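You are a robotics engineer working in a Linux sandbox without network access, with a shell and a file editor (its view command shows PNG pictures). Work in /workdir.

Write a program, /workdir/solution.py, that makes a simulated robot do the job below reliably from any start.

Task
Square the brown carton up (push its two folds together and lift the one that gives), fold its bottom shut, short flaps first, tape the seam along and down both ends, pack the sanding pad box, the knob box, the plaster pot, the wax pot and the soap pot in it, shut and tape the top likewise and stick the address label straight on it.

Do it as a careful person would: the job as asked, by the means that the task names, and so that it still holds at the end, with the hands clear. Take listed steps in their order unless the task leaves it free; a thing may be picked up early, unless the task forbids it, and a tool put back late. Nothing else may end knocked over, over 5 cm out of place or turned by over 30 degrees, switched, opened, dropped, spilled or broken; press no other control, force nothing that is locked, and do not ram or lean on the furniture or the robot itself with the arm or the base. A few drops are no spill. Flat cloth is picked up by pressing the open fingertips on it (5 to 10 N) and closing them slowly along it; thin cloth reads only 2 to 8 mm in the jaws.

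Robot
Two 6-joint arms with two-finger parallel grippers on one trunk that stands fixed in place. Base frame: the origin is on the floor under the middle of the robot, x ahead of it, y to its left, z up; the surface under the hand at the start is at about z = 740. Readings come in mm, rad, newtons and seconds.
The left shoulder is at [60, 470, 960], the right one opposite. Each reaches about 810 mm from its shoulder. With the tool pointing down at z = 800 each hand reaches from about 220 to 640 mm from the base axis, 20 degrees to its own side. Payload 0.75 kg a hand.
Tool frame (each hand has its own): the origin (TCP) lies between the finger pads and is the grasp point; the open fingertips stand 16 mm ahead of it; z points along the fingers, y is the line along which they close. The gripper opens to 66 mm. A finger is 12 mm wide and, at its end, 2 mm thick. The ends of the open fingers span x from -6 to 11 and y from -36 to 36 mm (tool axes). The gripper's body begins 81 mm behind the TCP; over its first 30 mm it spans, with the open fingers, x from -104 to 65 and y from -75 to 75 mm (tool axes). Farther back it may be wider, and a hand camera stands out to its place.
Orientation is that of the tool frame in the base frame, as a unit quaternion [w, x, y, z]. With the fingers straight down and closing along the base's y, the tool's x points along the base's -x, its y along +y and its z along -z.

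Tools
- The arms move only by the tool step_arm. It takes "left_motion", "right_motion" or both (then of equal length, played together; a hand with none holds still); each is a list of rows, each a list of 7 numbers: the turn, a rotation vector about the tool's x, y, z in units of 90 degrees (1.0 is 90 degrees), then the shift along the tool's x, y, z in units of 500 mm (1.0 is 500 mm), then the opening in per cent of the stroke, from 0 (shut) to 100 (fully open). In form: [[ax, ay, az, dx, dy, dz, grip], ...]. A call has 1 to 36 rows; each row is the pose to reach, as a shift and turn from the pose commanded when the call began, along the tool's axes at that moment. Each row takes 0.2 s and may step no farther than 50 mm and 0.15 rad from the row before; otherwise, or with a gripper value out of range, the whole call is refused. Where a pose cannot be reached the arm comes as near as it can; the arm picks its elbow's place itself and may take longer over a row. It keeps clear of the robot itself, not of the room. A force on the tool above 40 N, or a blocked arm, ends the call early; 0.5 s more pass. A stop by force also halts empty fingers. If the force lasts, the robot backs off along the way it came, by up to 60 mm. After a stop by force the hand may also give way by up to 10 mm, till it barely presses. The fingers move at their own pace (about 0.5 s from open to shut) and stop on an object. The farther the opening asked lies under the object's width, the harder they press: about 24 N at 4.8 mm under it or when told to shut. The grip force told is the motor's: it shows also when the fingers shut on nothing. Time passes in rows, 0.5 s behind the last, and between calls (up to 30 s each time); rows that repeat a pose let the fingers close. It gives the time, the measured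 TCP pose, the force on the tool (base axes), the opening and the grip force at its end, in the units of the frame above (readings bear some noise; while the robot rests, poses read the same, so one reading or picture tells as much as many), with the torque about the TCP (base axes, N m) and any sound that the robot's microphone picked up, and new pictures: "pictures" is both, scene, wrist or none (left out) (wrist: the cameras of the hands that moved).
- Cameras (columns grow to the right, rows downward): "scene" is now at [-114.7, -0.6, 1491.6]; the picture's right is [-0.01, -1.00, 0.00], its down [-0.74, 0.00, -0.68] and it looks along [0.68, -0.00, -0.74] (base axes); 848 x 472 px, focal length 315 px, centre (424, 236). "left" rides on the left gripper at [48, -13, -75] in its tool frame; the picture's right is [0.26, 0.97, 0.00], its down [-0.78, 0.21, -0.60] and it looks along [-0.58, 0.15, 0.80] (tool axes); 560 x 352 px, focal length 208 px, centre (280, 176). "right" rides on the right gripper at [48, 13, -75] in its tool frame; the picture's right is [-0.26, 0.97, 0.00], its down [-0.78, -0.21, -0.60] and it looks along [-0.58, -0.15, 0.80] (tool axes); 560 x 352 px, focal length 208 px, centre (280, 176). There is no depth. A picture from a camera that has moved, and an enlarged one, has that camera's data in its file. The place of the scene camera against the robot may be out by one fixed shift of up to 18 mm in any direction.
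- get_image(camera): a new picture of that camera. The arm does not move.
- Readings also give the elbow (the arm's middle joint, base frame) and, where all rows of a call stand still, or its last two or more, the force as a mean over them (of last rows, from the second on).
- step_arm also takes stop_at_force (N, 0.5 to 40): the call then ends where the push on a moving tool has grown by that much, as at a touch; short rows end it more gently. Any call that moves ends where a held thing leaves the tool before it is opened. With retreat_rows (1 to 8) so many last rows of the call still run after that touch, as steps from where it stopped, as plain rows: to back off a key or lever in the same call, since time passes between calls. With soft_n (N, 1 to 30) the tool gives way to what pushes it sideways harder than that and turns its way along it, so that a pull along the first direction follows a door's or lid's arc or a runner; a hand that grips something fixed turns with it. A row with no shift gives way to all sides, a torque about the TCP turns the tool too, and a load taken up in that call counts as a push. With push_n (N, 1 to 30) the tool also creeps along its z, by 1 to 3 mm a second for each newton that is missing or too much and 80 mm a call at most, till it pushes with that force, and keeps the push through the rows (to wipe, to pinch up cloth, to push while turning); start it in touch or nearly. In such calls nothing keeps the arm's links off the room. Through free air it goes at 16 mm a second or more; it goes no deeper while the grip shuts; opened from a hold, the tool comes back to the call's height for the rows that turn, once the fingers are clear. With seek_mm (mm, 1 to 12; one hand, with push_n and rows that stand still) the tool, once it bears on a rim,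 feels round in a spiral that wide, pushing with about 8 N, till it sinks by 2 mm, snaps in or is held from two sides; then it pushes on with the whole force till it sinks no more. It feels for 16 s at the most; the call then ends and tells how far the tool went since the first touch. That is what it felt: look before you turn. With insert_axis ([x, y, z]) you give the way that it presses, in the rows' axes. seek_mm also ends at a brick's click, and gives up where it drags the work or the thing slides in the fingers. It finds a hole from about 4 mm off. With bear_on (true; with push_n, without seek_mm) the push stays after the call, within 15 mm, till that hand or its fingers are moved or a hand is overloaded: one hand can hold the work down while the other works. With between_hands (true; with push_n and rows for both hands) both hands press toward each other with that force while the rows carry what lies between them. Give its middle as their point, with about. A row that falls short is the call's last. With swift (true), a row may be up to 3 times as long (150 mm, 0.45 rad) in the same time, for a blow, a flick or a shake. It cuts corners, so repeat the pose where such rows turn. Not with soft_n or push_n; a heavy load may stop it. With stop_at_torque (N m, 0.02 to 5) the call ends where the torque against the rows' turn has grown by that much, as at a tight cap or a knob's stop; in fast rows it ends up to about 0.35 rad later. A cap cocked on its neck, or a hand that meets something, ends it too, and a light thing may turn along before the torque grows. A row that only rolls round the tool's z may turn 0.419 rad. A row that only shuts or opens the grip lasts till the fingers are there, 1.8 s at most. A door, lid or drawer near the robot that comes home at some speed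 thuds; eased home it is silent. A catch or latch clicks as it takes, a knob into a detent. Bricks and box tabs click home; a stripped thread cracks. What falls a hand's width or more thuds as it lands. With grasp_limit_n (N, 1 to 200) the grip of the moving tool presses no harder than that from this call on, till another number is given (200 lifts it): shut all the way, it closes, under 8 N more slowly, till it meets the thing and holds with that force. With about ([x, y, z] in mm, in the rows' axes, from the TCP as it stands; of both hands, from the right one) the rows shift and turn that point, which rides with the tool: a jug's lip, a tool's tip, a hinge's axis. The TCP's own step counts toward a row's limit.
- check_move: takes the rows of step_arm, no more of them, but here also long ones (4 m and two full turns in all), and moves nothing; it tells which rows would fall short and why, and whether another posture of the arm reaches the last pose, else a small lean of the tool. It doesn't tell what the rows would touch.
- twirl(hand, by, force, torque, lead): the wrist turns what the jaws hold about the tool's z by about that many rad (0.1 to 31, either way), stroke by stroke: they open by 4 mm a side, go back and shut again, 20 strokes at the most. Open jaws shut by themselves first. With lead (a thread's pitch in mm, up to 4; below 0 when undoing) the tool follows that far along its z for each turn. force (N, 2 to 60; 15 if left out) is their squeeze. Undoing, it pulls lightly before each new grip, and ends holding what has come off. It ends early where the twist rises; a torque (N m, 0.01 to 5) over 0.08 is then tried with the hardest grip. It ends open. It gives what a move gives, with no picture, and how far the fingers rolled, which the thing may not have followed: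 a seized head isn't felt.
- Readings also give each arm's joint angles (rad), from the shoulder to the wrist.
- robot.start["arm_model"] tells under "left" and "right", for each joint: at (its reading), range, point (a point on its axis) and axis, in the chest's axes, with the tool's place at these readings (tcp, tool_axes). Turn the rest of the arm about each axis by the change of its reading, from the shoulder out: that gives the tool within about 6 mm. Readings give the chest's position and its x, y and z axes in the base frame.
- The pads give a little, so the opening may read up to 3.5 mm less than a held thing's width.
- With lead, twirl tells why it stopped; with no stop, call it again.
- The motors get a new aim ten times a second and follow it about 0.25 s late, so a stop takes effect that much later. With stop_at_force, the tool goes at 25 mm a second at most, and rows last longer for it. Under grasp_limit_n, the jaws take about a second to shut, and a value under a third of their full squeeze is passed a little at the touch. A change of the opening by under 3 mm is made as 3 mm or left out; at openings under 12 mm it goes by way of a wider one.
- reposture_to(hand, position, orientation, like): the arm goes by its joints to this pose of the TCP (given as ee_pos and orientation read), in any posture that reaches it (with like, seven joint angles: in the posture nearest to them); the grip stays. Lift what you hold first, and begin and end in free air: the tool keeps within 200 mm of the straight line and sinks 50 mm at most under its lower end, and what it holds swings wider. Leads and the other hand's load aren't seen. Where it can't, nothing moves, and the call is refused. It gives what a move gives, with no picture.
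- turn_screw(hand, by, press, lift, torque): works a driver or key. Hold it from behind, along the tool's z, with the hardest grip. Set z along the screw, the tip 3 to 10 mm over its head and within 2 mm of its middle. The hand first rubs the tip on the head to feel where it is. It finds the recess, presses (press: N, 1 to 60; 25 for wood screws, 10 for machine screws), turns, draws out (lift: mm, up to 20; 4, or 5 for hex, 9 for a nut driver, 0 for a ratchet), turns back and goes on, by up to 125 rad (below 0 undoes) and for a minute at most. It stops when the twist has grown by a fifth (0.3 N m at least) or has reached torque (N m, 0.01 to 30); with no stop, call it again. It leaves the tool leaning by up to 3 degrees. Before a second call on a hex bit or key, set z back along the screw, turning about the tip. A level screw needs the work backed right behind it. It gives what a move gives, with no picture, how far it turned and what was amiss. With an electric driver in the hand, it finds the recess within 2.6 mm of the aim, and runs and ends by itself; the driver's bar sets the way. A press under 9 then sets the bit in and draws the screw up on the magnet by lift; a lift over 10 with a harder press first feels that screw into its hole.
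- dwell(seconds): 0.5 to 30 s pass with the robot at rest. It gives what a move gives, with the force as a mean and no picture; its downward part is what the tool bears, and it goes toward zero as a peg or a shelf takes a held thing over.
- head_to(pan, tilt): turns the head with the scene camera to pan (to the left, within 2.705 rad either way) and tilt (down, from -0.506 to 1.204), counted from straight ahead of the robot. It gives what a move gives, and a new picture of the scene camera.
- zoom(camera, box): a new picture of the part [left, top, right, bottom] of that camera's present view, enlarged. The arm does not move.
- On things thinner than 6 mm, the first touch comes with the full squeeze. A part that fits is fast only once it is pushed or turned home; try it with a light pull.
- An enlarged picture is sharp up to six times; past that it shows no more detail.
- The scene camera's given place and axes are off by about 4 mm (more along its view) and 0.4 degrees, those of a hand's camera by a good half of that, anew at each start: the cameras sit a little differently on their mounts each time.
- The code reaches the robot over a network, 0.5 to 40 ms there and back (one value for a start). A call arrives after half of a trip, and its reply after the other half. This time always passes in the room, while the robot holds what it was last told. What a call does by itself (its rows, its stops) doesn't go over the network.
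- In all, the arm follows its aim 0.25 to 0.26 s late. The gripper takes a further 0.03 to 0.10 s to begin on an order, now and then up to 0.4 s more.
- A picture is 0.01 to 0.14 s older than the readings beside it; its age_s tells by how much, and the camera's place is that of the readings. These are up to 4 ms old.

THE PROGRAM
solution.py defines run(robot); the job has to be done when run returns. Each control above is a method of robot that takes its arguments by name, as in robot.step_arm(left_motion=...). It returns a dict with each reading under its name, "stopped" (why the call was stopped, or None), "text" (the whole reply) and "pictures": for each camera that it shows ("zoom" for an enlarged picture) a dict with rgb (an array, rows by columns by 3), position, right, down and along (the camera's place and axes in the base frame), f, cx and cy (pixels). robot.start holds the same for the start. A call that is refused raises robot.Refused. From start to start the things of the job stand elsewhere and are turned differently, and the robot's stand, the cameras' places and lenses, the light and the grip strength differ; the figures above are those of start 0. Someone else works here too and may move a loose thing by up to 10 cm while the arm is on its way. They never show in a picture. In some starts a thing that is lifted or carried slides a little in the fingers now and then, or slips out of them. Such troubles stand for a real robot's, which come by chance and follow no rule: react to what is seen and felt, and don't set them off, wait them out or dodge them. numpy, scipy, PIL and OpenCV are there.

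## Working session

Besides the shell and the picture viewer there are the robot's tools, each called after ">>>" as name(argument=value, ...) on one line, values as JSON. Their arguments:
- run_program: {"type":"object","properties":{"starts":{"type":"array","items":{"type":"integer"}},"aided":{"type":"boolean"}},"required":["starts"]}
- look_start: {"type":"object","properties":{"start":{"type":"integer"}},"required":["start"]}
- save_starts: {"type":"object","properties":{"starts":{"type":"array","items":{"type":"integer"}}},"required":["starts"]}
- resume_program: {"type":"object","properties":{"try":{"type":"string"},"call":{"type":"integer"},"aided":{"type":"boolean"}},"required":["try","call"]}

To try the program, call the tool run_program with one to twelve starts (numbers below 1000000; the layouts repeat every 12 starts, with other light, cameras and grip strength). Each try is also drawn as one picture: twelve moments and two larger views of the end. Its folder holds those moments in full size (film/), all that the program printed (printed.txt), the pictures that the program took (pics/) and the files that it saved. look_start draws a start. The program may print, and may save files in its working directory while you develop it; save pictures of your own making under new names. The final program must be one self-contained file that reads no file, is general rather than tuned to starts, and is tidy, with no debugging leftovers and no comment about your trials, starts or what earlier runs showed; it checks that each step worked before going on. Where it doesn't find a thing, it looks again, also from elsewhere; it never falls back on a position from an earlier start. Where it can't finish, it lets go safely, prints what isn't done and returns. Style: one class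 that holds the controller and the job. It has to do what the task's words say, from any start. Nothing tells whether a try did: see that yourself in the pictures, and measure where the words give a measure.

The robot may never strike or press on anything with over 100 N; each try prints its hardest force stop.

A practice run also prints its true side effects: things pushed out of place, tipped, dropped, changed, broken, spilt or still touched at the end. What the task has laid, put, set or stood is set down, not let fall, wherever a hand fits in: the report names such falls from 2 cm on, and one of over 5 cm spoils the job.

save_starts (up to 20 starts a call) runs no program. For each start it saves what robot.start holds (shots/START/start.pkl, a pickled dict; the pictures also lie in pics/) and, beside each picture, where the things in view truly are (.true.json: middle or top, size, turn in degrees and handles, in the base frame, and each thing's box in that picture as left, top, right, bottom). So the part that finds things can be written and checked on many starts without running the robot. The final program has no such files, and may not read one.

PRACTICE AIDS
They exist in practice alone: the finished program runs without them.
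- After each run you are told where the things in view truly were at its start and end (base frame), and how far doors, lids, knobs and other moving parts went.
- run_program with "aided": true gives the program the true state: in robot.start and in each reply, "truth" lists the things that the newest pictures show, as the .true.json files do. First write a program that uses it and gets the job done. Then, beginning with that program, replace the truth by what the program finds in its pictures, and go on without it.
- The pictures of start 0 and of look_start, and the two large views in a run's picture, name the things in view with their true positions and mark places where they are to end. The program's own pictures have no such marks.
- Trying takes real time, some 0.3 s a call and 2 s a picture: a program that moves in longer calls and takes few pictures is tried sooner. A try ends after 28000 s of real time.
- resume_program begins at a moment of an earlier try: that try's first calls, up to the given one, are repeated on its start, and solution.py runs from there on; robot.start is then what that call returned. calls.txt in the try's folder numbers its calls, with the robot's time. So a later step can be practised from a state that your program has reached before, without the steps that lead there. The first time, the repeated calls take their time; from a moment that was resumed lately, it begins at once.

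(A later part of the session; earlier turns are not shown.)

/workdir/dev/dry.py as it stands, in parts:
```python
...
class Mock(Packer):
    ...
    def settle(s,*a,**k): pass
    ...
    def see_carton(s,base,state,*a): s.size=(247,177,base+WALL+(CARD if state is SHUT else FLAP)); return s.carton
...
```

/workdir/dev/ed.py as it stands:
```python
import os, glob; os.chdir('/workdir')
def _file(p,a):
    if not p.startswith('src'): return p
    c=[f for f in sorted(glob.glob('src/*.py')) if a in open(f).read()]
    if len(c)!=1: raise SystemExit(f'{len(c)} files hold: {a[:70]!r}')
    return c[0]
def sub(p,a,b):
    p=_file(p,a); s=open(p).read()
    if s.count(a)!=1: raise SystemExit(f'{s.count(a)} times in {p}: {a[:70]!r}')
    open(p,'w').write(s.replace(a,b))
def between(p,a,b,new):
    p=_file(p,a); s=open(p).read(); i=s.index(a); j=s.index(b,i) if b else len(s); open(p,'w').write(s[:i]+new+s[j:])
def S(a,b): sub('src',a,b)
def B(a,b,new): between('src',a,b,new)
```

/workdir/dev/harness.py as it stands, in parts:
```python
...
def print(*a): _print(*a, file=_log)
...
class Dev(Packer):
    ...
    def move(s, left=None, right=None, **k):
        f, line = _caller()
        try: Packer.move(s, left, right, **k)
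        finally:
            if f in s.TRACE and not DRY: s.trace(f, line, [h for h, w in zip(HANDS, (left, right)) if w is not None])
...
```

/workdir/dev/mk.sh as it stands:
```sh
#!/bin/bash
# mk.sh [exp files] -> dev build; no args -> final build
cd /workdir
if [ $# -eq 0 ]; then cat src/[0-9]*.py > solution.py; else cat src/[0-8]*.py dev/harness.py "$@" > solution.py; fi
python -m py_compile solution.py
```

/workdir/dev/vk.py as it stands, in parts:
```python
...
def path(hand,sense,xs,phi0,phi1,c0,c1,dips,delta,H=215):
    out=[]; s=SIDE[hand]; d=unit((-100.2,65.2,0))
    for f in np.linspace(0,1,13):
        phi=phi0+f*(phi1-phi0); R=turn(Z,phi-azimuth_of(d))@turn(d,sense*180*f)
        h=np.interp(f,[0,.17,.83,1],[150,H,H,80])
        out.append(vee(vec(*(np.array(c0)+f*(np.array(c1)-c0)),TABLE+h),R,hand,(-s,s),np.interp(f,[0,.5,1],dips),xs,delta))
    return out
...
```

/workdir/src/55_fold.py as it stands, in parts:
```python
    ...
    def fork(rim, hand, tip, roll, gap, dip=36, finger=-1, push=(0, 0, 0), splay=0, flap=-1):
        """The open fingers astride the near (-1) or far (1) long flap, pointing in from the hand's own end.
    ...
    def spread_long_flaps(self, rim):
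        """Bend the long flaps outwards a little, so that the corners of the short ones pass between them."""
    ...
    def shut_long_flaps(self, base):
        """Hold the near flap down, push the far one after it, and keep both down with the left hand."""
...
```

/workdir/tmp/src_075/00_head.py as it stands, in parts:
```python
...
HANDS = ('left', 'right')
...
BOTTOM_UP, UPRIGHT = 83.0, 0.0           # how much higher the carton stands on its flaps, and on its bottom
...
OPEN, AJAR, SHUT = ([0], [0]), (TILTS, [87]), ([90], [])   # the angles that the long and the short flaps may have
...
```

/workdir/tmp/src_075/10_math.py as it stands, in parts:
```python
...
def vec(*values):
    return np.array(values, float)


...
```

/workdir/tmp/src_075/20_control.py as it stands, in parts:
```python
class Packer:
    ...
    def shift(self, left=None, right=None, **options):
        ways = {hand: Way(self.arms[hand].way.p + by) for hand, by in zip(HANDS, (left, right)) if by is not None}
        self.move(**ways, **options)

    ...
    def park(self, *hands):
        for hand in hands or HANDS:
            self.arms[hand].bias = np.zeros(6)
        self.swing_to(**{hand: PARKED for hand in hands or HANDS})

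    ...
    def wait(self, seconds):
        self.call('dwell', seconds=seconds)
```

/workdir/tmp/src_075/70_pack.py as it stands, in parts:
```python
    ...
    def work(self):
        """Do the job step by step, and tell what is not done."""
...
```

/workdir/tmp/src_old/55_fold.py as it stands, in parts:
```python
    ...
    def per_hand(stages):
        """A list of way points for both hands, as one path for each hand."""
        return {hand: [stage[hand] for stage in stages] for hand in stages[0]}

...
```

```bash
cd /workdir && cat > tmp/ed1.py <<'EOF'
import sys; sys.path.insert(0,'dev')
from ed import *
B('''        # The empty carton is held in place by a firm press;''', '''        self.park()
        self.see_carton(base, AJAR)''', '''        # The empty carton is held in place by a firm press; in the full one the short flaps must clear the goods.
        deep, end, level, press = (38, 22, -3, 14) if base else (34, 26, 0, 9)

        def both(*arguments, **options):
            return {hand: self.fork(rim, hand, *arguments, **options) for hand in HANDS}

        def short(angle, radius, roll, force=0.0):
            c, s = np.cos(np.radians(angle)), np.sin(np.radians(angle))
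            return both((radius * s - 7 * c, 47, radius * c + 9 * s - 4), roll, 66, push=(force * c, 0, -force * s),
                        splay=np.interp(angle, [-15, 60], [8, 0]))

        def pressing(inside, roll=30, gap=66):
            return both((inside, 47, level), roll, gap, push=(0, 0, -press))

        shorts = [short(-8, 135, 5), short(-12, 62, 10), short(0, 62, 10), short(30, 58, 12, 3), short(60, 50, 18, 4),
                  short(85, 42, 25, 6), pressing(deep)]
        # The inner fingers step back to the ends; there the right outer one can roll the long flap far over them.
        step_back = [both((deep - 2, 47, 12), 30, 66), both((end, 47, 9), 30, 66), pressing(end)]
        over = [pressing(end, *stage)['right'] for stage in ((50,), (65,), (80,), (92,), (92, 46), (92, 14))]
        leave = self.per_hand([both(tip, roll, 66, splay=splay) for tip, roll, splay in (
            ((end - 6, 48, 5), 30, 0), ((-26, 52, 26), 25, 0), ((-28, 60, 125), 10, 8))])
        self.spread_long_flaps(rim)
        self.move(**self.per_hand(shorts[:2]))
        self.settle(*HANDS, within=2.5)
        self.move(**self.per_hand(shorts[2:]), step=10)
        self.move(**self.per_hand(step_back), step=4)
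        self.move(right=over[:-1], swing=4, ramp=True)
        self.move(left=leave['left'][:2], step=8)
        self.move(right=8 * over[-1:], ramp=True)
        self.wait(15)
        self.move(leave['left'][2], over[::-1], step=20, swing=5, ramp=True)
        self.move(right=leave['right'][:2], step=8)
        self.move(right=leave['right'][2], step=20)
        self.shift(vec(-30, 70, 20), vec(-30, -70, 20))
''')
EOF
python tmp/ed1.py && sed -n '/def fold_short_flaps/,/def gap_seen/p' src/55_fold.py; cat dev/dry.py | head -120
```

```text
    def fold_short_flaps(self, base):
        """Fold the short flaps in, and bend the near long one over them so far that it keeps them down."""
        rim = self.rim_of(self.put_in_place(base), base)
        # The empty carton is held in place by a firm press; in the full one the short flaps must clear the goods.
        deep, end, level, press = (38, 22, -3, 14) if base else (34, 26, 0, 9)

        def both(*arguments, **options):
            return {hand: self.fork(rim, hand, *arguments, **options) for hand in HANDS}

        def short(angle, radius, roll, force=0.0):
            c, s = np.cos(np.radians(angle)), np.sin(np.radians(angle))
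            return both((radius * s - 7 * c, 47, radius * c + 9 * s - 4), roll, 66, push=(force * c, 0, -force * s),
                        splay=np.interp(angle, [-15, 60], [8, 0]))

        def pressing(inside, roll=30, gap=66):
            return both((inside, 47, level), roll, gap, push=(0, 0, -press))

        shorts = [short(-8, 135, 5), short(-12, 62, 10), short(0, 62, 10), short(30, 58, 12, 3), short(60, 50, 18, 4),
                  short(85, 42, 25, 6), pressing(deep)]
        # The inner fingers step back to the ends; there the right outer one can roll the long flap far over them.
        step_back = [both((deep - 2, 47, 12), 30, 66), both((end, 47, 9), 30, 66), pressing(end)]
        over = [pressing(end, *stage)['right'] for stage in ((50,), (65,), (80,), (92,), (92, 46), (92, 14))]
        leave = self.per_hand([both(tip, roll, 66, splay=splay) for tip, roll, splay in (
            ((end - 6, 48, 5), 30, 0), ((-26, 52, 26), 25, 0), ((-28, 60, 125), 10, 8))])
        self.spread_long_flaps(rim)
        self.move(**self.per_hand(shorts[:2]))
        self.settle(*HANDS, within=2.5)
        self.move(**self.per_hand(shorts[2:]), step=10)
        self.move(**self.per_hand(step_back), step=4)
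        self.move(right=over[:-1], swing=4, ramp=True)
        self.move(left=leave['left'][:2], step=8)
        self.move(right=8 * over[-1:], ramp=True)
        self.wait(15)
        self.move(leave['left'][2], over[::-1], step=20, swing=5, ramp=True)
        self.move(right=leave['right'][:2], step=8)
        self.move(right=leave['right'][2], step=20)
        self.shift(vec(-30, 70, 20), vec(-30, -70, 20))
        self.park()
        self.see_carton(base, AJAR)
        if self.resemblance(base, AJAR, 12) < self.resemblance(base, OPEN, 12):
            raise Trouble('the short flaps are not down')

    def gap_seen(self, rim):
"""kinematic dry run of the job on the layouts: python dev/dry.py [starts]"""
import os, sys, builtins, traceback
sys.path.insert(0,'/workdir/dev'); import lays
src=''.join(open(f).read() for f in sorted(lays.glob.glob('/workdir/src/[0-8]*.py'))); G={'__name__':'sol'}
exec(compile(src,'solution.py','exec'),G); globals().update({k:v for k,v in G.items() if not k.startswith('__')}); G['DEAD_BAND']=0*DEAD_BAND; G['STIFFNESS']=STIFFNESS*1e3
def hull(h,q,grip):
    p,R=forward(h,q); g=grip*.33; S=[]
    for s in (-1,1):
        for z,r in ((14,3),(0,7),(-20,12),(-45,20)): S.append((vec(2,s*(g+r),z),r))
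        for y in (20,55): S.append((vec(0,s*y,-88),21))
    S+=[(vec(55,-13*SIDE[h],-78),13),(vec(35,-8*SIDE[h],-95),10),(vec(-82,0,-110),32),(vec(-40,0,-125),22),(vec(0,0,-130),28),(vec(0,0,-165),32),(vec(0,0,-200),36)]
    held=F.b.held
    if h=='right' and F.b.arms[h].weight:
        S+=[(held.p+held.R@vec(38+28*np.cos(a),9.5+28*np.sin(a),0),27) for a in np.arange(6)*1.047]+[(held.p+held.R@vec(141.5,-50.5,c),12) for c in (-16,0,16)]+[(held.p+held.R@vec(a,b,0),14) for a,b in ((-140,-18.5),(-110,-18.5),(100,-25))]
    C=[p+R@c for c,r in S]; r=[r for c,r in S]
    W=p-R[:,2]*199.7; E=SHOULDER*vec(1,SIDE[h],1)+about(2,-SIDE[h]*q[0])@about(1,q[1])@UPPER_ARM
    for f in (.15,.3,.45,.6,.8,1): C.append(W+f*(E-W)); r.append(32)
    return np.array(C),np.array(r,float)
class Fake:
    Refused=ZeroDivisionError
    def __init__(s): s.q={h:PARKED.copy() for h in HANDS}; s.g={h:100. for h in HANDS}; s.t=0; s.n=0; s.start=s.reply(); s.flags={}
    def reply(s,stopped=None):
        o=dict(t=round(s.t,1),stopped=stopped,text='heard: rip')
        for h in HANDS:
            p,R=forward(h,s.q[h]); x,y,z,w=Rotation.from_matrix(R).as_quat()
            o.update({h+'_ee_pos':p,h+'_orientation':[w,x,y,z],h+'_joint angles':np.insert(s.q[h],2,0),h+'_grip_width':s.g[h]*.66,h+'_ft_force':[0,0,0]})
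        return o
    def dwell(s,seconds): s.t+=seconds; return s.reply()
    def step_arm(s,**k):
        s.n+=1; rows={h:k[h+'_motion'] for h in HANDS if h+'_motion' in k}; P0={h:forward(h,s.q[h]) for h in rows}
        st=[f for f in traceback.extract_stack() if f.filename=='solution.py']; swinging=any(f.name=='swing_to' for f in st)
        fr=[f for f in st if f.name not in ('call','play','move','shift','touch','swing_to','enter','park','settle','roll')][-1]; where=f'{s.b.stepname[-6:]} {fr.name}:{fr.lineno}'
        def flag(key,v): s.flags[where,key]=min(s.flags.get((where,key),1e9),v)
        N=len(next(iter(rows.values()))); prev=dict(P0)
        if 'stop_at_force' in k: N=4
        for i in range(N):
            for h in rows:
                r=np.array(rows[h][i]); p,R=P0[h][0]+P0[h][1]@r[3:6]*500,P0[h][1]@from_rotvec(r[:3]*np.pi/2)
                if np.linalg.norm(p-prev[h][0])>50 or np.linalg.norm(rotvec(R.T@prev[h][1]))>.15: flag(h+' ROWSTEP',-np.linalg.norm(p-prev[h][0]))
                prev[h]=p,R; q=inverse(h,p,R)
                if abs(q-s.q[h]).max()>.4: flag(h+' jump',-abs(q-s.q[h]).max())
                s.q[h]=q; s.g[h]=r[6]; m=np.minimum(q-JOINT_MIN,JOINT_MAX-q)
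                if m.min()<.06: flag(h+f' limit{m.argmin()+1}',m.min())
            H={h:hull(h,s.q[h],s.g[h]) for h in HANDS}
            d=(np.linalg.norm(H['left'][0][:,None]-H['right'][0][None],axis=2)-H['left'][1][:,None]-H['right'][1][None]).min()
            if d<15: flag('HANDS',d)
            for h in rows:
                C,r=H[h]; d=(np.linalg.norm(np.maximum(C[:,[0,2]]-(190,833),0),axis=1)-r).min()
                if d<22: flag(h+' deck',d)
                d=(C[:,2]-r)[C[:,0]>240].min(initial=999)-740
                if d<-3: flag(h+' table',d)
                for name,(w,size) in s.b.obstacles().items():
                    if not swinging and (name=='carton' or (name,fr.name) in (('gun','take_gun'),('gun','put_gun_back'),('handle','take_gun'),('handle','put_gun_back'),('feeder','take_label')) or name[:4]==s.b.stepname[9:13]): continue
                    L=(C-vec(*w.p[:2],TABLE+size[2]/2))@w.R; e=np.maximum(abs(L)-vec(*size)/2,0)
                    if name=='gun' or 'pot' in name: e=np.c_[np.maximum(np.hypot(L[:,0],L[:,1])-size[0]/2,0),e[:,2]]
                    d=(np.linalg.norm(e,axis=1)-r).min()
                    if d<(18 if swinging else 6): flag(h+' '+name+' swing'*swinging,d)
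        s.t+=N*.2+.5
        return s.reply('touch' if 'stop_at_force' in k else None)
class Mock(Packer):
    def setup(s,L):
        s.L=L; s.goods={g:L.goods[h] for g,h in zip(GOODS,lays.GOODS)}; s.flat=L.flat; s.size=None; s.w=2
    def attempt(s,name,*a):
        s.stepname=name; ok=Packer.attempt(s,name,*a)
        if name.startswith('pack'): s.goods.pop(a[1])
        return ok
    def obstacles(s):
        o={g.name:(w,(*g.size[:2],g.size[2]+9)) for g,w in s.goods.items()}; L=s.L
        o['feeder']=(Way(L.label.p+25*L.label.R[:,0],L.label.R),(118,120,75)); o['leaflet']=(Way(vec(760,-20,0),np.eye(3)),(170,480,260))
        if not s.gun: o['gun']=(Way(L.gun.p+L.gun.R@ROLL,L.gun.R),(106,106,58)); o['handle']=(Way(L.gun.p+L.gun.R@vec(-88,-18.5,0),L.gun.R),(130,22,43))
        if s.size and s.carton: o['carton']=(s.carton,s.size)
        return o
    def calibrate(s): pass
    def settle(s,*a,**k): pass
    def look_at(s,*a): pass
    look_from=look_at
    def see_flat(s): return s.flat
    def check_carton_unmoved(s): pass
    def resemblance(s,base,state,reach=0): return 0 if s.size==(247,270,177) else .5 if state is OPEN else .6
    def taped_side_up(s): s.tk=getattr(s,'tk',0)+1; s.see_carton(*((BOTTOM_UP,SHUT),(UPRIGHT,OPEN))[s.tk>1]); return s.tk==1
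    def see_gun_in_hand(s):
        R=turn(Y,-float(os.environ.get('PIV',47.5)))@np.diag([1.,-1,-1]); s.held=Way(vec(10,0,0)-R@HANDLE,R); s.arms['right'].contact=s.held.p+R@ROLLER
    def slide_flat(s,flat,goal): Packer.slide_flat(s,flat,goal); s.flat=goal; print('   goal',goal.p[:2],round(azimuth_of(goal.R[:,0])),end=' ')
    def see_sleeve(s): s.size=(247,270,177); return 86
    def carry_round(s,base): s.size=(247,177,base+189); Packer.carry_round(s,base)
    def see_carton(s,base,state,*a): s.size=(247,177,base+WALL+(CARD if state is SHUT else FLAP)); return s.carton
    def tape_seen(s,*a): return np.ones(1,bool)
    def gap_seen(s,*a): return False
    def see_goods(s,goods): return {g:s.goods[g] for g in goods}
    def see_gun(s): s.w=22; return s.L.gun
    def gun_below(s,g): return g
    def point(s,h,c=FINGERTIP): s.k=getattr(s,'k',0)+1; return Packer.point(s,h,c)
    def see_label(s,guess,reach,*a): return s.L.label if reach>100 else guess
    def find_label(s,v,g,r): s.lk=getattr(s,'lk',0)+1; return g if s.lk==1 else None
    def fit_good(s,v,good,g,*a): return g,1
    def plan_packing(s,*a): r=Packer.plan_packing(s,*a); s.w=r[0]; return r
    def width(s,h): return s.w
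if os.environ.get("SP"): G["SHUT_PLACE"]=eval(os.environ["SP"])
ALL={}
for st in (list(map(int,sys.argv[1:])) or range(12)):
    F=Fake(); F.b=Mock(F); F.b.setup(lays.layout(st)); print(st,end=' '); F.b.work(); print('t',round(F.t),'calls',F.n)
    for k,v in F.flags.items(): ALL.setdefault(k,[]).append(f'{st}:{v:.2f}' if 'limit' in k[1] or 'jump' in k[1] else f'{st}:{v:.0f}')
for k,v in ALL.items(): print(*k,' '.join(v) if len(v)<7 else f'{len(v)}x {min(v,key=lambda x:float(x.split(":")[1]))}')
```

```bash
cd /workdir && cat > tmp/ed2.py <<'EOF'
import sys; sys.path.insert(0,'dev')
from ed import *
S("self.move(right=8 * over[-1:], ramp=True)", "self.move(right=over[-1], step=2, ramp=True)")
S("(92, 46), (92, 14))]", "(92, 46), (92, 18))]")
S("vec(along - 120, -36, height)", "vec(along - 120, -20, height)")
EOF
python tmp/ed2.py; (time python dev/dry.py) 2>&1 | cut -c1-170 | head -70; cat tmp/r6.py
```

```text
0    goal [420.  72.] -90 t 885 calls 317
1    goal [428. 124.] -93 t 883 calls 317
2    goal [436. 116.] -96 t 887 calls 317
3    goal [436. 128.] -90 t 885 calls 317
4 t 864 calls 309
5    goal [428. 104.] -93 t 883 calls 317
6    goal [436. 112.] -90 t 884 calls 317
7    goal [428.  68.] -96 t 887 calls 317
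8    goal [420. 128.] -90 t 889 calls 317
9    goal [420.  48.] -99 t 899 calls 317
10    goal [428. 100.] -99 t 884 calls 317
11    goal [420.  96.] -93 t 882 calls 317
tom up roll_up:990 left deck 0:16 1:22 5:22 8:16 9:18 11:16
tom up roll_up:990 right deck 10x 9:6
tom up take_short_flaps:974 left deck 12x 0:16
tom up take_short_flaps:974 right deck 12x 9:6
tom up roll_up:992 left deck 0:20 8:19 9:20 11:19
tom up roll_up:992 right deck 10x 9:6
tom up roll_up:995 left deck 12x 0:20
tom up roll_up:995 right deck 12x 0:20
bottom shut_long_flaps:1218 HANDS 12x 0:14
ad box pack:1456 left soap pot 9x 1:-1
he top shut_long_flaps:1218 HANDS 12x 0:14
he top draw_tape:1308 right leaflet swing 0:17 6:15
carton lay_label:1542 right deck 12x 0:11
ad box pack:1456 left plaster pot 4:-2 5:-2 9:-6
carton take_label:1501 right deck 5:20 9:10 10:10
carton take_label:1503 right deck 5:21 9:10 10:11
carton take_label:1509 right deck 5:22 9:9 10:14
bottom take_gun:1245 right feeder 6:3
bottom put_gun_back:1283 right feeder 6:4
he top take_gun:1245 right feeder 6:3
he top put_gun_back:1283 right feeder 6:4
ton up open_flat:940 left plaster pot 7:4
ad box pack:1456 left limit5 7:0.03 10:0.05
ad box pack:1458 left limit5 7:0.03 10:0.06
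ad box pack:1462 left jump 7:-0.67 10:-0.64
ad box pack:1462 left limit5 7:0.03 10:0.04
bottom take_gun:1258 right limit6 9:0.04
bottom take_gun:1259 right limit6 9:0.05
bottom put_gun_back:1275 right limit6 9:0.04
bottom put_gun_back:1276 right limit6 9:0.04
bottom put_gun_back:1278 right limit6 9:0.04
bottom put_gun_back:1280 right limit6 9:0.04
ob box pack:1450 left limit6 9:0.04
ob box pack:1451 left limit6 9:0.02
ob box pack:1456 left limit6 9:0.01
ob box pack:1458 left limit6 9:0.01
ob box pack:1462 left limit6 9:0.02
he top take_gun:1258 right limit6 9:0.04
he top take_gun:1259 right limit6 9:0.05
he top put_gun_back:1275 right limit6 9:0.04
he top put_gun_back:1276 right limit6 9:0.04
he top put_gun_back:1278 right limit6 9:0.04
he top put_gun_back:1280 right limit6 9:0.04
carton take_label:1507 right deck 9:11 10:17

real	0m40.414s
user	0m40.436s
sys	0m0.068s
import sys; sys.argv=['x','0']
src=open('/workdir/dev/dry.py').read().split('if os.environ.get("SP")')[0]
exec(src)
for base in (0.,83.):
  P=vec(*OPEN_PLACE[base])
  for d in ((0,0,0),(0,0,-4),(0,0,4),(0,12,-4),(12,0,-4),(-12,0,-4),(0,-12,4),(-12,0,4)):
    rim=Packer.rim_of(standing_at(*(P+d)),base); r=[]
    for tip,roll,gap in (((38,47,-3),92,44),((38,47,-3),92,66),((22,47,1),92,66),((8,47,4),92,66),((-10,47,5),92,66),((-30,47,14),92,66),((-10,47,5),80,66),((-30,47,14),65,66)):
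        w=lean_into_reach('right',Packer.fork(rim,'right',tip,roll,gap)); q=inverse('right',w.p,w.R); m=np.minimum(q-JOINT_MIN,JOINT_MAX-q); r.append(f'{m.argmin()+1}:{m.min():.2f}')
    print(base,d,*r)
```

```bash
cd /workdir && for d in runs/073_start*; do echo "== $d"; awk '/step 12/{f=1} f' $d/log.txt | grep -E "fold_short_flaps:(28|29|30|34)|Trying" | sed -E 's/ e\([^)]*\)[0-9]+d//g' | cut -c1-200 | head -5; done
```

```text
== runs/073_start29
[788] fold_short_flaps:28 | l(-73,-65,116) F(3,-6,8) w66 | r(72,-70,114) F(-9,-1,5) w65 || (450,27,792)-36/90 bt4 lb90 lt100 lw92 rb90 rt99
[790] fold_short_flaps:29 | r(69,-42,120) F(-10,-6,8) w48 || (450,31,792)-35/90 bt55 lb90 lt106 lw92 rb90 rt92
[792] fold_short_flaps:30 | l(-92,-57,120) F(6,-9,5) w65 | r(73,-37,109) F(-13,1,3) w36 || (451,33,792)-35/90 bt69 lb90 lt94 lw92 rb90 rt101
[799] fold_short_flaps:34 | l(-142,-58,227) F(-0,0,-4) w66 | r(137,-55,231) F(0,0,-3) w66 || (451,33,792)-34/90 bt38 ft-1.4 lt88 lw92 rt84
== runs/073_start31
[519] fold_short_flaps:28 | l(-73,-65,117) F(2,-4,7) w66 | r(71,-70,112) F(-10,-3,11) w65 || (451,34,792)-38/90 bt2.4 lb90 lt93 lw90 rb90 rt103
[521] fold_short_flaps:29 | r(64,-42,119) F(-13,-6,14) w47 || (451,34,792)-38/90 bt58 lb90 lt101 lw90 rb90 rt94
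[523] fold_short_flaps:30 | l(-92,-56,119) F(6,-6,2) w65 | r(68,-36,111) F(-21,-2,10) w38 || (452,36,792)-37/90 bt69 lb90 lt89 lw90 rb90 rt102
[530] fold_short_flaps:34 | l(-140,-57,232) F(1,0,-3) w66 | r(140,-56,226) F(-0,-1,-3) w66 || (454,35,792)-37/90 bt38 ft-1.3 lt86 lw90 rt86
== runs/073_start34
[547] fold_short_flaps:28 | l(-76,-68,118) F(2,-6,8) w65 | r(64,-67,128) F(-12,-3,18) w65 || (450,26,792)-42/90 bt2.3 lb90 lt93 lw88 rb90 rt78
[549] fold_short_flaps:29 | r(65,-42,119) F(-12,-4,11) w46 || (454,26,792)-41/90 bt58 lb90 lt104 lw91 rb90 rt94
[551] fold_short_flaps:30 | l(-95,-60,120) F(5,-6,3) w65 | r(68,-39,110) F(-16,1,7) w35 || (455,27,792)-41/90 bt70 lb90 lt91 lw91 rb90 rt100
[558] fold_short_flaps:34 | l(-142,-56,230) F(-0,1,-3) w66 | r(139,-57,229) F(-2,0,-3) w66 || (455,28,792)-41/90 bt39 ft-1.4 lt87 lw91 rt85
== runs/073_start35
[509] fold_short_flaps:28 | l(-74,-65,119) F(4,-6,10) w66 | r(68,-65,128) F(-14,-5,20) w66 || (451,30,792)-40/90 bt3.8 lb90 lt96 lw88 rb90 rt78
[511] fold_short_flaps:29 | r(66,-41,118) F(-12,-5,12) w47 || (453,30,792)-39/90 bt60 lb90 lt107 lw91 rb90 rt95
[513] fold_short_flaps:30 | l(-93,-55,118) F(8,-12,1) w66 | r(68,-37,110) F(-19,-2,10) w34 || (453,32,792)-39/90 bt71 lb90 lt108 lw91 rb90 rt100
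[520] fold_short_flaps:34 | l(-141,-55,230) F(1,0,-3) w66 | r(139,-56,226) F(-0,0,-4) w66 || (453,33,792)-39/90 bt40 ft-6 lt87 lw91 rt85
== runs/073_start36
[549] fold_short_flaps:28 | l(-74,-65,116) F(3,-5,7) w65 | r(68,-72,110) F(-11,-1,10) w65 || (454,18,792)-42/90 bt3.5 lb90 lt100 lw88 rb90 rt102
[551] fold_short_flaps:29 | r(62,-44,116) F(-8,-1,8) w49 || (454,18,792)-42/90 bt61 lb90 lt106 lw88 rb90 rt99
[553] fold_short_flaps:30 | l(-93,-60,123) F(5,-6,5) w65 | r(67,-38,110) F(-17,0,9) w41 || (456,21,792)-41/90 bb90 bt67 lt88 lw88 rb90 rt102
[560] fold_short_flaps:34 | l(-140,-57,229) F(0,1,-4) w66 | r(137,-58,227) F(2,0,-3) w66 || (464,18,792)-39/90 bt37 ft-3.2 lt83 lw88 rt89
== runs/073_start38
[514] fold_short_flaps:28 | l(-75,-65,116) F(3,-3,8) w65 | r(70,-67,112) F(-11,-3,8) w66 || (456,33,792)-38/90 bt4 lb90 lt94 lw90 rb90 rt102
[516] fold_short_flaps:29 | r(66,-39,120) F(-16,-6,14) w47 || (456,33,792)-38/90 bt59 lb90 lt102 lw90 rb90 rt93
[518] fold_short_flaps:30 | l(-93,-55,116) F(8,-9,-0) w65 | r(69,-34,110) F(2,7,8) w36 || (457,34,792)-37/90 bt72 lb90 lt102 lw90 rb90 rt101
[525] fold_short_flaps:34 | l(-143,-57,229) F(1,0,-4) w66 | r(138,-55,226) F(0,0,-4) w66 || (457,35,792)-37/90 bt40 ft-1.3 lt87 lw90 rt86
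== runs/073_start39
[642] fold_short_flaps:28 | l(-75,-65,116) F(2,-3,8) w66 | r(69,-69,111) F(-9,-1,8) w65 || (451,29,793)-39/90 bt5 lb90 lt96 lw90 rb90 rt101
[644] fold_short_flaps:29 | r(66,-41,116) F(-10,-4,10) w47 || (452,30,792)-39/90 bt61 lb90 lt102 lw90 rb90 rt97
[646] fold_short_flaps:30 | l(-95,-59,119) F(4,-5,5) w65 | r(70,-38,108) F(-18,-2,7) w37 || (452,31,792)-39/90 bt70 lb90 lt89 lw90 rb90 rt101
[653] fold_short_flaps:34 | l(-141,-55,228) F(1,0,-4) w66 | r(139,-56,227) F(1,1,-4) w66 || (454,33,792)-38/90 bt39 ft-1.3 lt87 lw90 rt86
Trying to shut and tape the top: tape is missing on the left end.
== runs/073_start40
== runs/073_start42
[548] fold_short_flaps:28 | l(-75,-65,114) F(4,-7,8) w66 | r(71,-70,113) F(-9,-2,5) w66 || (454,26,792)-36/90 bt5 lb90 lt100 lw92 rb90 rt102
[551] fold_short_flaps:29 | r(67,-40,121) F(-12,-4,5) w46 || (454,28,792)-36/90 bt59 lb90 lt107 lw92 rb90 rt91
[553] fold_short_flaps:30 | l(-95,-56,119) F(8,-7,4) w66 | r(71,-34,112) F(-16,0,3) w36 || (455,31,792)-35/90 bt69 lb90 lt95 lw92 rb90 rt98
[560] fold_short_flaps:34 | l(-145,-56,228) F(0,1,-4) w66 | r(139,-56,235) F(1,1,-3) w66 || (455,31,792)-35/90 bt38 ft-1.4 lt88 lw92 rt84
== runs/073_start44
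[493] fold_short_flaps:28 | l(-73,-64,116) F(3,-5,7) w66 | r(71,-70,111) F(-10,-2,8) w65 || (456,26,792)-40/90 bt3.7 lb90 lt99 lw90 rb90 rt102
[495] fold_short_flaps:29 | r(66,-42,115) F(-5,-1,10) w45 || (456,27,792)-40/90 bt62 lb90 lt106 lw90 rb90 rt96
[497] fold_short_flaps:30 | l(-96,-60,120) F(3,-6,5) w65 | r(69,-37,107) F(-19,-1,6) w34 || (458,30,792)-39/90 bb90 bt72 lt89 lw90 rb90 rt101
[504] fold_short_flaps:34 | l(-142,-56,228) F(1,1,-4) w66 | r(140,-57,226) F(-1,0,-4) w66 || (454,10,792)-28/90 bt37 ft-1.3 lt86 lw90 rt86
```

```bash
cd /workdir && python - <<'EOF'
import sys; sys.path.insert(0,'dev')
from ed import *
S("else (34, 26, 0, 9)", "else (34, 24, 0, 9)")
EOF
cat > dev/e4.py <<'EOF'
def run(robot):
    d = Dev(robot, stop=4); d.maxfail = 1; d.TRACE = ('fold_short_flaps', 'shut_long_flaps')
    try:
        d.work()
        d.shut_long_flaps(BOTTOM_UP); print('== saved c9 SHUT OK')
    except KeyboardInterrupt: print('== gave up')
    except Trouble as t: print('Trying to shut:', t)
EOF
dev/mk.sh dev/e4.py
```

```text
(no output)
```

>>> run_program(starts=[29,31,35,36,38,39,40,42,44,45,46,49], aided=true)

```text
start 29: the program ran to its end; ended at 339 s after 176 calls; force stops 0; side effects: parcel back bottom is still touched; parcel front bottom is still touched; picture: runs/076_start29/film.png
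truly, at the start (base frame, mm): brown carton middle [469.0, 129.0, 742.0], turned -104.0 degrees; sanding pad box middle [463.0, 427.0, 766.0], turned 1.0 degrees; brown carton inside top [426.0, 140.0, 828.0], turned -104.0 degrees; knob box middle [420.0, 338.0, 769.0], turned 1.0 degrees; plaster pot middle [419.0, 516.0, 780.0], turned 1.0 degrees; wax pot middle [506.0, 340.0, 769.0], turned 1.0 degrees; soap pot middle [506.0, 518.0, 783.0], turned 1.0 degrees; address label middle [358.0, -443.0, 815.0], turned -93.0 degrees; brown carton back bottom flap middle [337.0, -13.0, 752.0], turned to 0.0 degrees (shut 90.0, open 0.0); brown carton back wall middle [429.0, -36.0, 752.0], turned to 178.0 degrees (shut 90.0, open 0.0); brown carton back top flap middle [520.0, -58.0, 752.0], turned to 0.0 degrees (shut 90.0, open 0.0); brown carton front bottom flap middle [378.0, 152.0, 742.0], turned to 0.0 degrees (shut 90.0, open 0.0); brown carton left bottom flap middle [391.0, 185.0, 749.0], turned to 0.0 degrees (shut 90.0, open 0.0); brown carton left wall middle [478.0, 163.0, 749.0], turned to 2.0 degrees (shut 90.0, open 0.0); goods board middle [463.0, 427.0, 744.0], turned 1.0 degrees; brown carton front top flap middle [561.0, 107.0, 742.0], turned to 0.0 degrees (shut 90.0, open 0.0)
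truly, at the end (base frame, mm): brown carton middle [360.0, -120.0, 876.0], turned -30.0 degrees; sanding pad box middle [463.0, 427.0, 766.0], turned 1.0 degrees; brown carton inside top [403.0, -44.0, 921.0], turned -30.0 degrees; knob box middle [420.0, 338.0, 769.0], turned 1.0 degrees; plaster pot middle [419.0, 516.0, 780.0], turned 1.0 degrees; wax pot middle [506.0, 340.0, 769.0], turned 1.0 degrees; soap pot middle [506.0, 518.0, 783.0], turned 1.0 degrees; address label middle [358.0, -443.0, 815.0], turned -93.0 degrees; brown carton left bottom flap middle [335.0, -5.0, 923.0], turned to 90.0 degrees (shut 90.0, open 0.0); brown carton front bottom flap middle [382.0, -82.0, 927.0], turned to 89.5 degrees (shut 90.0, open 0.0); brown carton left wall middle [298.0, 16.0, 876.0], turned to 89.8 degrees (shut 90.0, open 0.0); brown carton back bottom flap middle [426.0, -7.0, 927.0], turned to 90.3 degrees (shut 90.0, open 0.0); brown carton back wall middle [447.0, 31.0, 876.0], turned to 90.2 degrees (shut 90.0, open 0.0); brown carton right bottom flap middle [472.0, -84.0, 923.0], turned to 90.0 degrees (shut 90.0, open 0.0); brown carton left top flap middle [298.0, 16.0, 786.0], turned to -0.1 degrees (shut 90.0, open 0.0); brown carton front top flap middle [360.0, -120.0, 783.0], turned to -0.8 degrees (shut 90.0, open 0.0)
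truly, parts that move: brown carton back bottom flap turns from 90 (shut) to 0 (open) degrees: 0 at the start, -6.6 to 90.3 on the way, 90.3 at the end; brown carton back wall turns from 90 (shut) to 0 (open) degrees: 178 at the start, 45 to 178 on the way, 90.2 at the end; brown carton back top flap turns from 90 (shut) to 0 (open) degrees: 0 at the start, -0.1 to 0.7 on the way, 0.7 at the end; brown carton front bottom flap turns from 90 (shut) to 0 (open) degrees: 0 at the start, -8.2 to 90.3 on the way, 89.5 at the end; brown carton left bottom flap turns from 90 (shut) to 0 (open) degrees: 0 at the start, -1.4 to 107 on the way, 90 at the end; brown carton left wall turns from 90 (shut) to 0 (open) degrees: 2 at the start, 2 to 135 on the way, 89.8 at the end; brown carton front top flap turns from 90 (shut) to 0 (open) degrees: 0 at the start, -3.8 to 1.3 on the way, -0.8 at the end; brown carton left top flap turns from 90 (shut) to 0 (open) degrees: 0 at the start, -0.1 to 0 on the way, -0.1 at the end

start 31: the program ran to its end; ended at 338 s after 178 calls; force stops 0; side effects: parcel back bottom is still touched; parcel front bottom is still touched; picture: runs/076_start31/film.png
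truly, at the start (base frame, mm): sanding pad box middle [400.0, 382.0, 766.0], turned -179.0 degrees; brown carton inside top [429.0, 80.0, 828.0], turned -107.0 degrees; knob box middle [443.0, 471.0, 769.0], turned -179.0 degrees; plaster pot middle [443.0, 293.0, 780.0], turned -179.0 degrees; wax pot middle [357.0, 470.0, 769.0], turned -179.0 degrees; soap pot middle [356.0, 292.0, 783.0], turned -179.0 degrees; address label middle [447.0, -448.0, 815.0], turned -84.0 degrees; brown carton back bottom flap middle [332.0, -68.0, 752.0], turned to 0.0 degrees (shut 90.0, open 0.0); brown carton back wall middle [421.0, -96.0, 752.0], turned to 178.0 degrees (shut 90.0, open 0.0); brown carton front bottom flap middle [381.0, 94.0, 742.0], turned to 0.0 degrees (shut 90.0, open 0.0); brown carton back top flap middle [511.0, -123.0, 752.0], turned to 0.0 degrees (shut 90.0, open 0.0); brown carton left bottom flap middle [395.0, 127.0, 749.0], turned to 0.0 degrees (shut 90.0, open 0.0); brown carton left wall middle [481.0, 100.0, 749.0], turned to 2.0 degrees (shut 90.0, open 0.0); goods board middle [400.0, 382.0, 744.0], turned -179.0 degrees; brown carton front top flap middle [561.0, 39.0, 742.0], turned to 0.0 degrees (shut 90.0, open 0.0); red tape gun middle [422.0, -298.0, 769.0], turned 0.0 degrees
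truly, at the end (base frame, mm): brown carton middle [361.0, -118.0, 876.0], turned -30.0 degrees; sanding pad box middle [400.0, 382.0, 766.0], turned -179.0 degrees; brown carton inside top [405.0, -43.0, 921.0], turned -30.0 degrees; knob box middle [443.0, 471.0, 769.0], turned -179.0 degrees; plaster pot middle [443.0, 293.0, 780.0], turned -179.0 degrees; wax pot middle [357.0, 470.0, 769.0], turned -179.0 degrees; soap pot middle [356.0, 292.0, 783.0], turned -179.0 degrees; address label middle [447.0, -448.0, 815.0], turned -84.0 degrees; brown carton left bottom flap middle [336.0, -3.0, 923.0], turned to 90.0 degrees (shut 90.0, open 0.0); brown carton front bottom flap middle [383.0, -81.0, 927.0], turned to 90.3 degrees (shut 90.0, open 0.0); brown carton left wall middle [299.0, 19.0, 876.0], turned to 90.5 degrees (shut 90.0, open 0.0); brown carton back bottom flap middle [425.0, -4.0, 927.0], turned to 90.3 degrees (shut 90.0, open 0.0); brown carton back wall middle [447.0, 33.0, 876.0], turned to 89.5 degrees (shut 90.0, open 0.0); brown carton right bottom flap middle [472.0, -82.0, 923.0], turned to 90.0 degrees (shut 90.0, open 0.0); brown carton left top flap middle [298.0, 19.0, 786.0], turned to -0.1 degrees (shut 90.0, open 0.0); brown carton front top flap middle [361.0, -119.0, 783.0], turned to -0.8 degrees (shut 90.0, open 0.0)
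truly, parts that move: brown carton back bottom flap turns from 90 (shut) to 0 (open) degrees: 0 at the start, -7.6 to 90.3 on the way, 90.3 at the end; brown carton back wall turns from 90 (shut) to 0 (open) degrees: 178 at the start, 45 to 178 on the way, 89.5 at the end; brown carton front bottom flap turns from 90 (shut) to 0 (open) degrees: 0 at the start, -8.1 to 90.3 on the way, 90.3 at the end; brown carton back top flap turns from 90 (shut) to 0 (open) degrees: 0 at the start, 0 to 1.2 on the way, 1 at the end; brown carton left bottom flap turns from 90 (shut) to 0 (open) degrees: 0 at the start, -1.1 to 107.2 on the way, 90 at the end; brown carton left wall turns from 90 (shut) to 0 (open) degrees: 2 at the start, 2 to 135 on the way, 90.5 at the end; brown carton front top flap turns from 90 (shut) to 0 (open) degrees: 0 at the start, -5.9 to 0.8 on the way, -0.8 at the end; brown carton left top flap turns from 90 (shut) to 0 (open) degrees: 0 at the start, -0.1 to 0 on the way, -0.1 at the end

start 35: the program ran to its end; ended at 337 s after 180 calls; force stops 0; side effects: parcel back bottom is still touched; parcel front bottom is still touched; picture: runs/076_start35/film.png
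truly, at the start (base frame, mm): brown carton middle [453.0, 77.0, 742.0], turned -96.0 degrees; sanding pad box middle [461.0, 391.0, 766.0], turned 32.0 degrees; brown carton inside top [409.0, 82.0, 828.0], turned -96.0 degrees; knob box middle [470.0, 293.0, 769.0], turned 32.0 degrees; plaster pot middle [378.0, 446.0, 780.0], turned 32.0 degrees; wax pot middle [543.0, 338.0, 769.0], turned 32.0 degrees; soap pot middle [452.0, 491.0, 783.0], turned 32.0 degrees; address label middle [414.0, -449.0, 815.0], turned -93.0 degrees; label feeder middle [440.0, -450.0, 777.0], turned -93.0 degrees; goods board middle [461.0, 391.0, 744.0], turned 32.0 degrees; red tape gun middle [417.0, -298.0, 769.0], turned 1.0 degrees; brown carton left bottom flap middle [368.0, 122.0, 749.0], turned to 0.0 degrees (shut 90.0, open 0.0); brown carton left wall middle [457.0, 112.0, 749.0], turned to 2.0 degrees (shut 90.0, open 0.0); blue work shorts middle [744.0, -477.0, 773.0], its own corners (two of the hem, then the upper outer ends) [[734.0, -522.0, 741.0], [863.0, -513.0, 741.0], [862.0, -409.0, 746.0], [714.0, -383.0, 742.0]], the middle of its top edge [820.0, -456.0, 741.0], 18% lying open; brown carton left top flap middle [546.0, 102.0, 749.0], turned to 0.0 degrees (shut 90.0, open 0.0); brown carton front bottom flap middle [360.0, 87.0, 742.0], turned to 0.0 degrees (shut 90.0, open 0.0)
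truly, at the end (base frame, mm): brown carton middle [369.0, -120.0, 876.0], turned -30.0 degrees; sanding pad box middle [461.0, 391.0, 766.0], turned 32.0 degrees; brown carton inside top [413.0, -45.0, 921.0], turned -30.0 degrees; knob box middle [470.0, 293.0, 769.0], turned 32.0 degrees; plaster pot middle [378.0, 446.0, 780.0], turned 32.0 degrees; wax pot middle [543.0, 338.0, 769.0], turned 32.0 degrees; soap pot middle [452.0, 491.0, 783.0], turned 32.0 degrees; address label middle [414.0, -449.0, 815.0], turned -93.0 degrees; brown carton left bottom flap middle [344.0, -5.0, 923.0], turned to 90.0 degrees (shut 90.0, open 0.0); brown carton front bottom flap middle [391.0, -83.0, 927.0], turned to 90.2 degrees (shut 90.0, open 0.0); brown carton back bottom flap middle [434.0, -7.0, 927.0], turned to 90.3 degrees (shut 90.0, open 0.0); brown carton left wall middle [307.0, 17.0, 876.0], turned to 90.3 degrees (shut 90.0, open 0.0); brown carton back wall middle [455.0, 31.0, 876.0], turned to 89.7 degrees (shut 90.0, open 0.0); brown carton right bottom flap middle [480.0, -84.0, 923.0], turned to 90.0 degrees (shut 90.0, open 0.0); brown carton left top flap middle [307.0, 17.0, 786.0], turned to -0.1 degrees (shut 90.0, open 0.0); brown carton front top flap middle [369.0, -120.0, 783.0], turned to -0.5 degrees (shut 90.0, open 0.0)
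truly, parts that move: brown carton left bottom flap turns from 90 (shut) to 0 (open) degrees: 0 at the start, -1.7 to 107.3 on the way, 90 at the end; brown carton left wall turns from 90 (shut) to 0 (open) degrees: 2 at the start, 2 to 135 on the way, 90.3 at the end; brown carton left top flap turns from 90 (shut) to 0 (open) degrees: 0 at the start, -0.1 to 0 on the way, -0.1 at the end; brown carton front bottom flap turns from 90 (shut) to 0 (open) degrees: 0 at the start, -6.9 to 90.3 on the way, 90.2 at the end; brown carton right top flap turns from 90 (shut) to 0 (open) degrees: -0 at the start, -0 to -0 on the way, -0 at the end; brown carton back top flap turns from 90 (shut) to 0 (open) degrees: 0 at the start, 0 to 0.6 on the way, 0.6 at the end; brown carton front top flap turns from 90 (shut) to 0 (open) degrees: 0 at the start, -4.2 to 0.9 on the way, -0.5 at the end; brown carton back wall turns from 90 (shut) to 0 (open) degrees: 178 at the start, 45 to 178 on the way, 89.7 at the end

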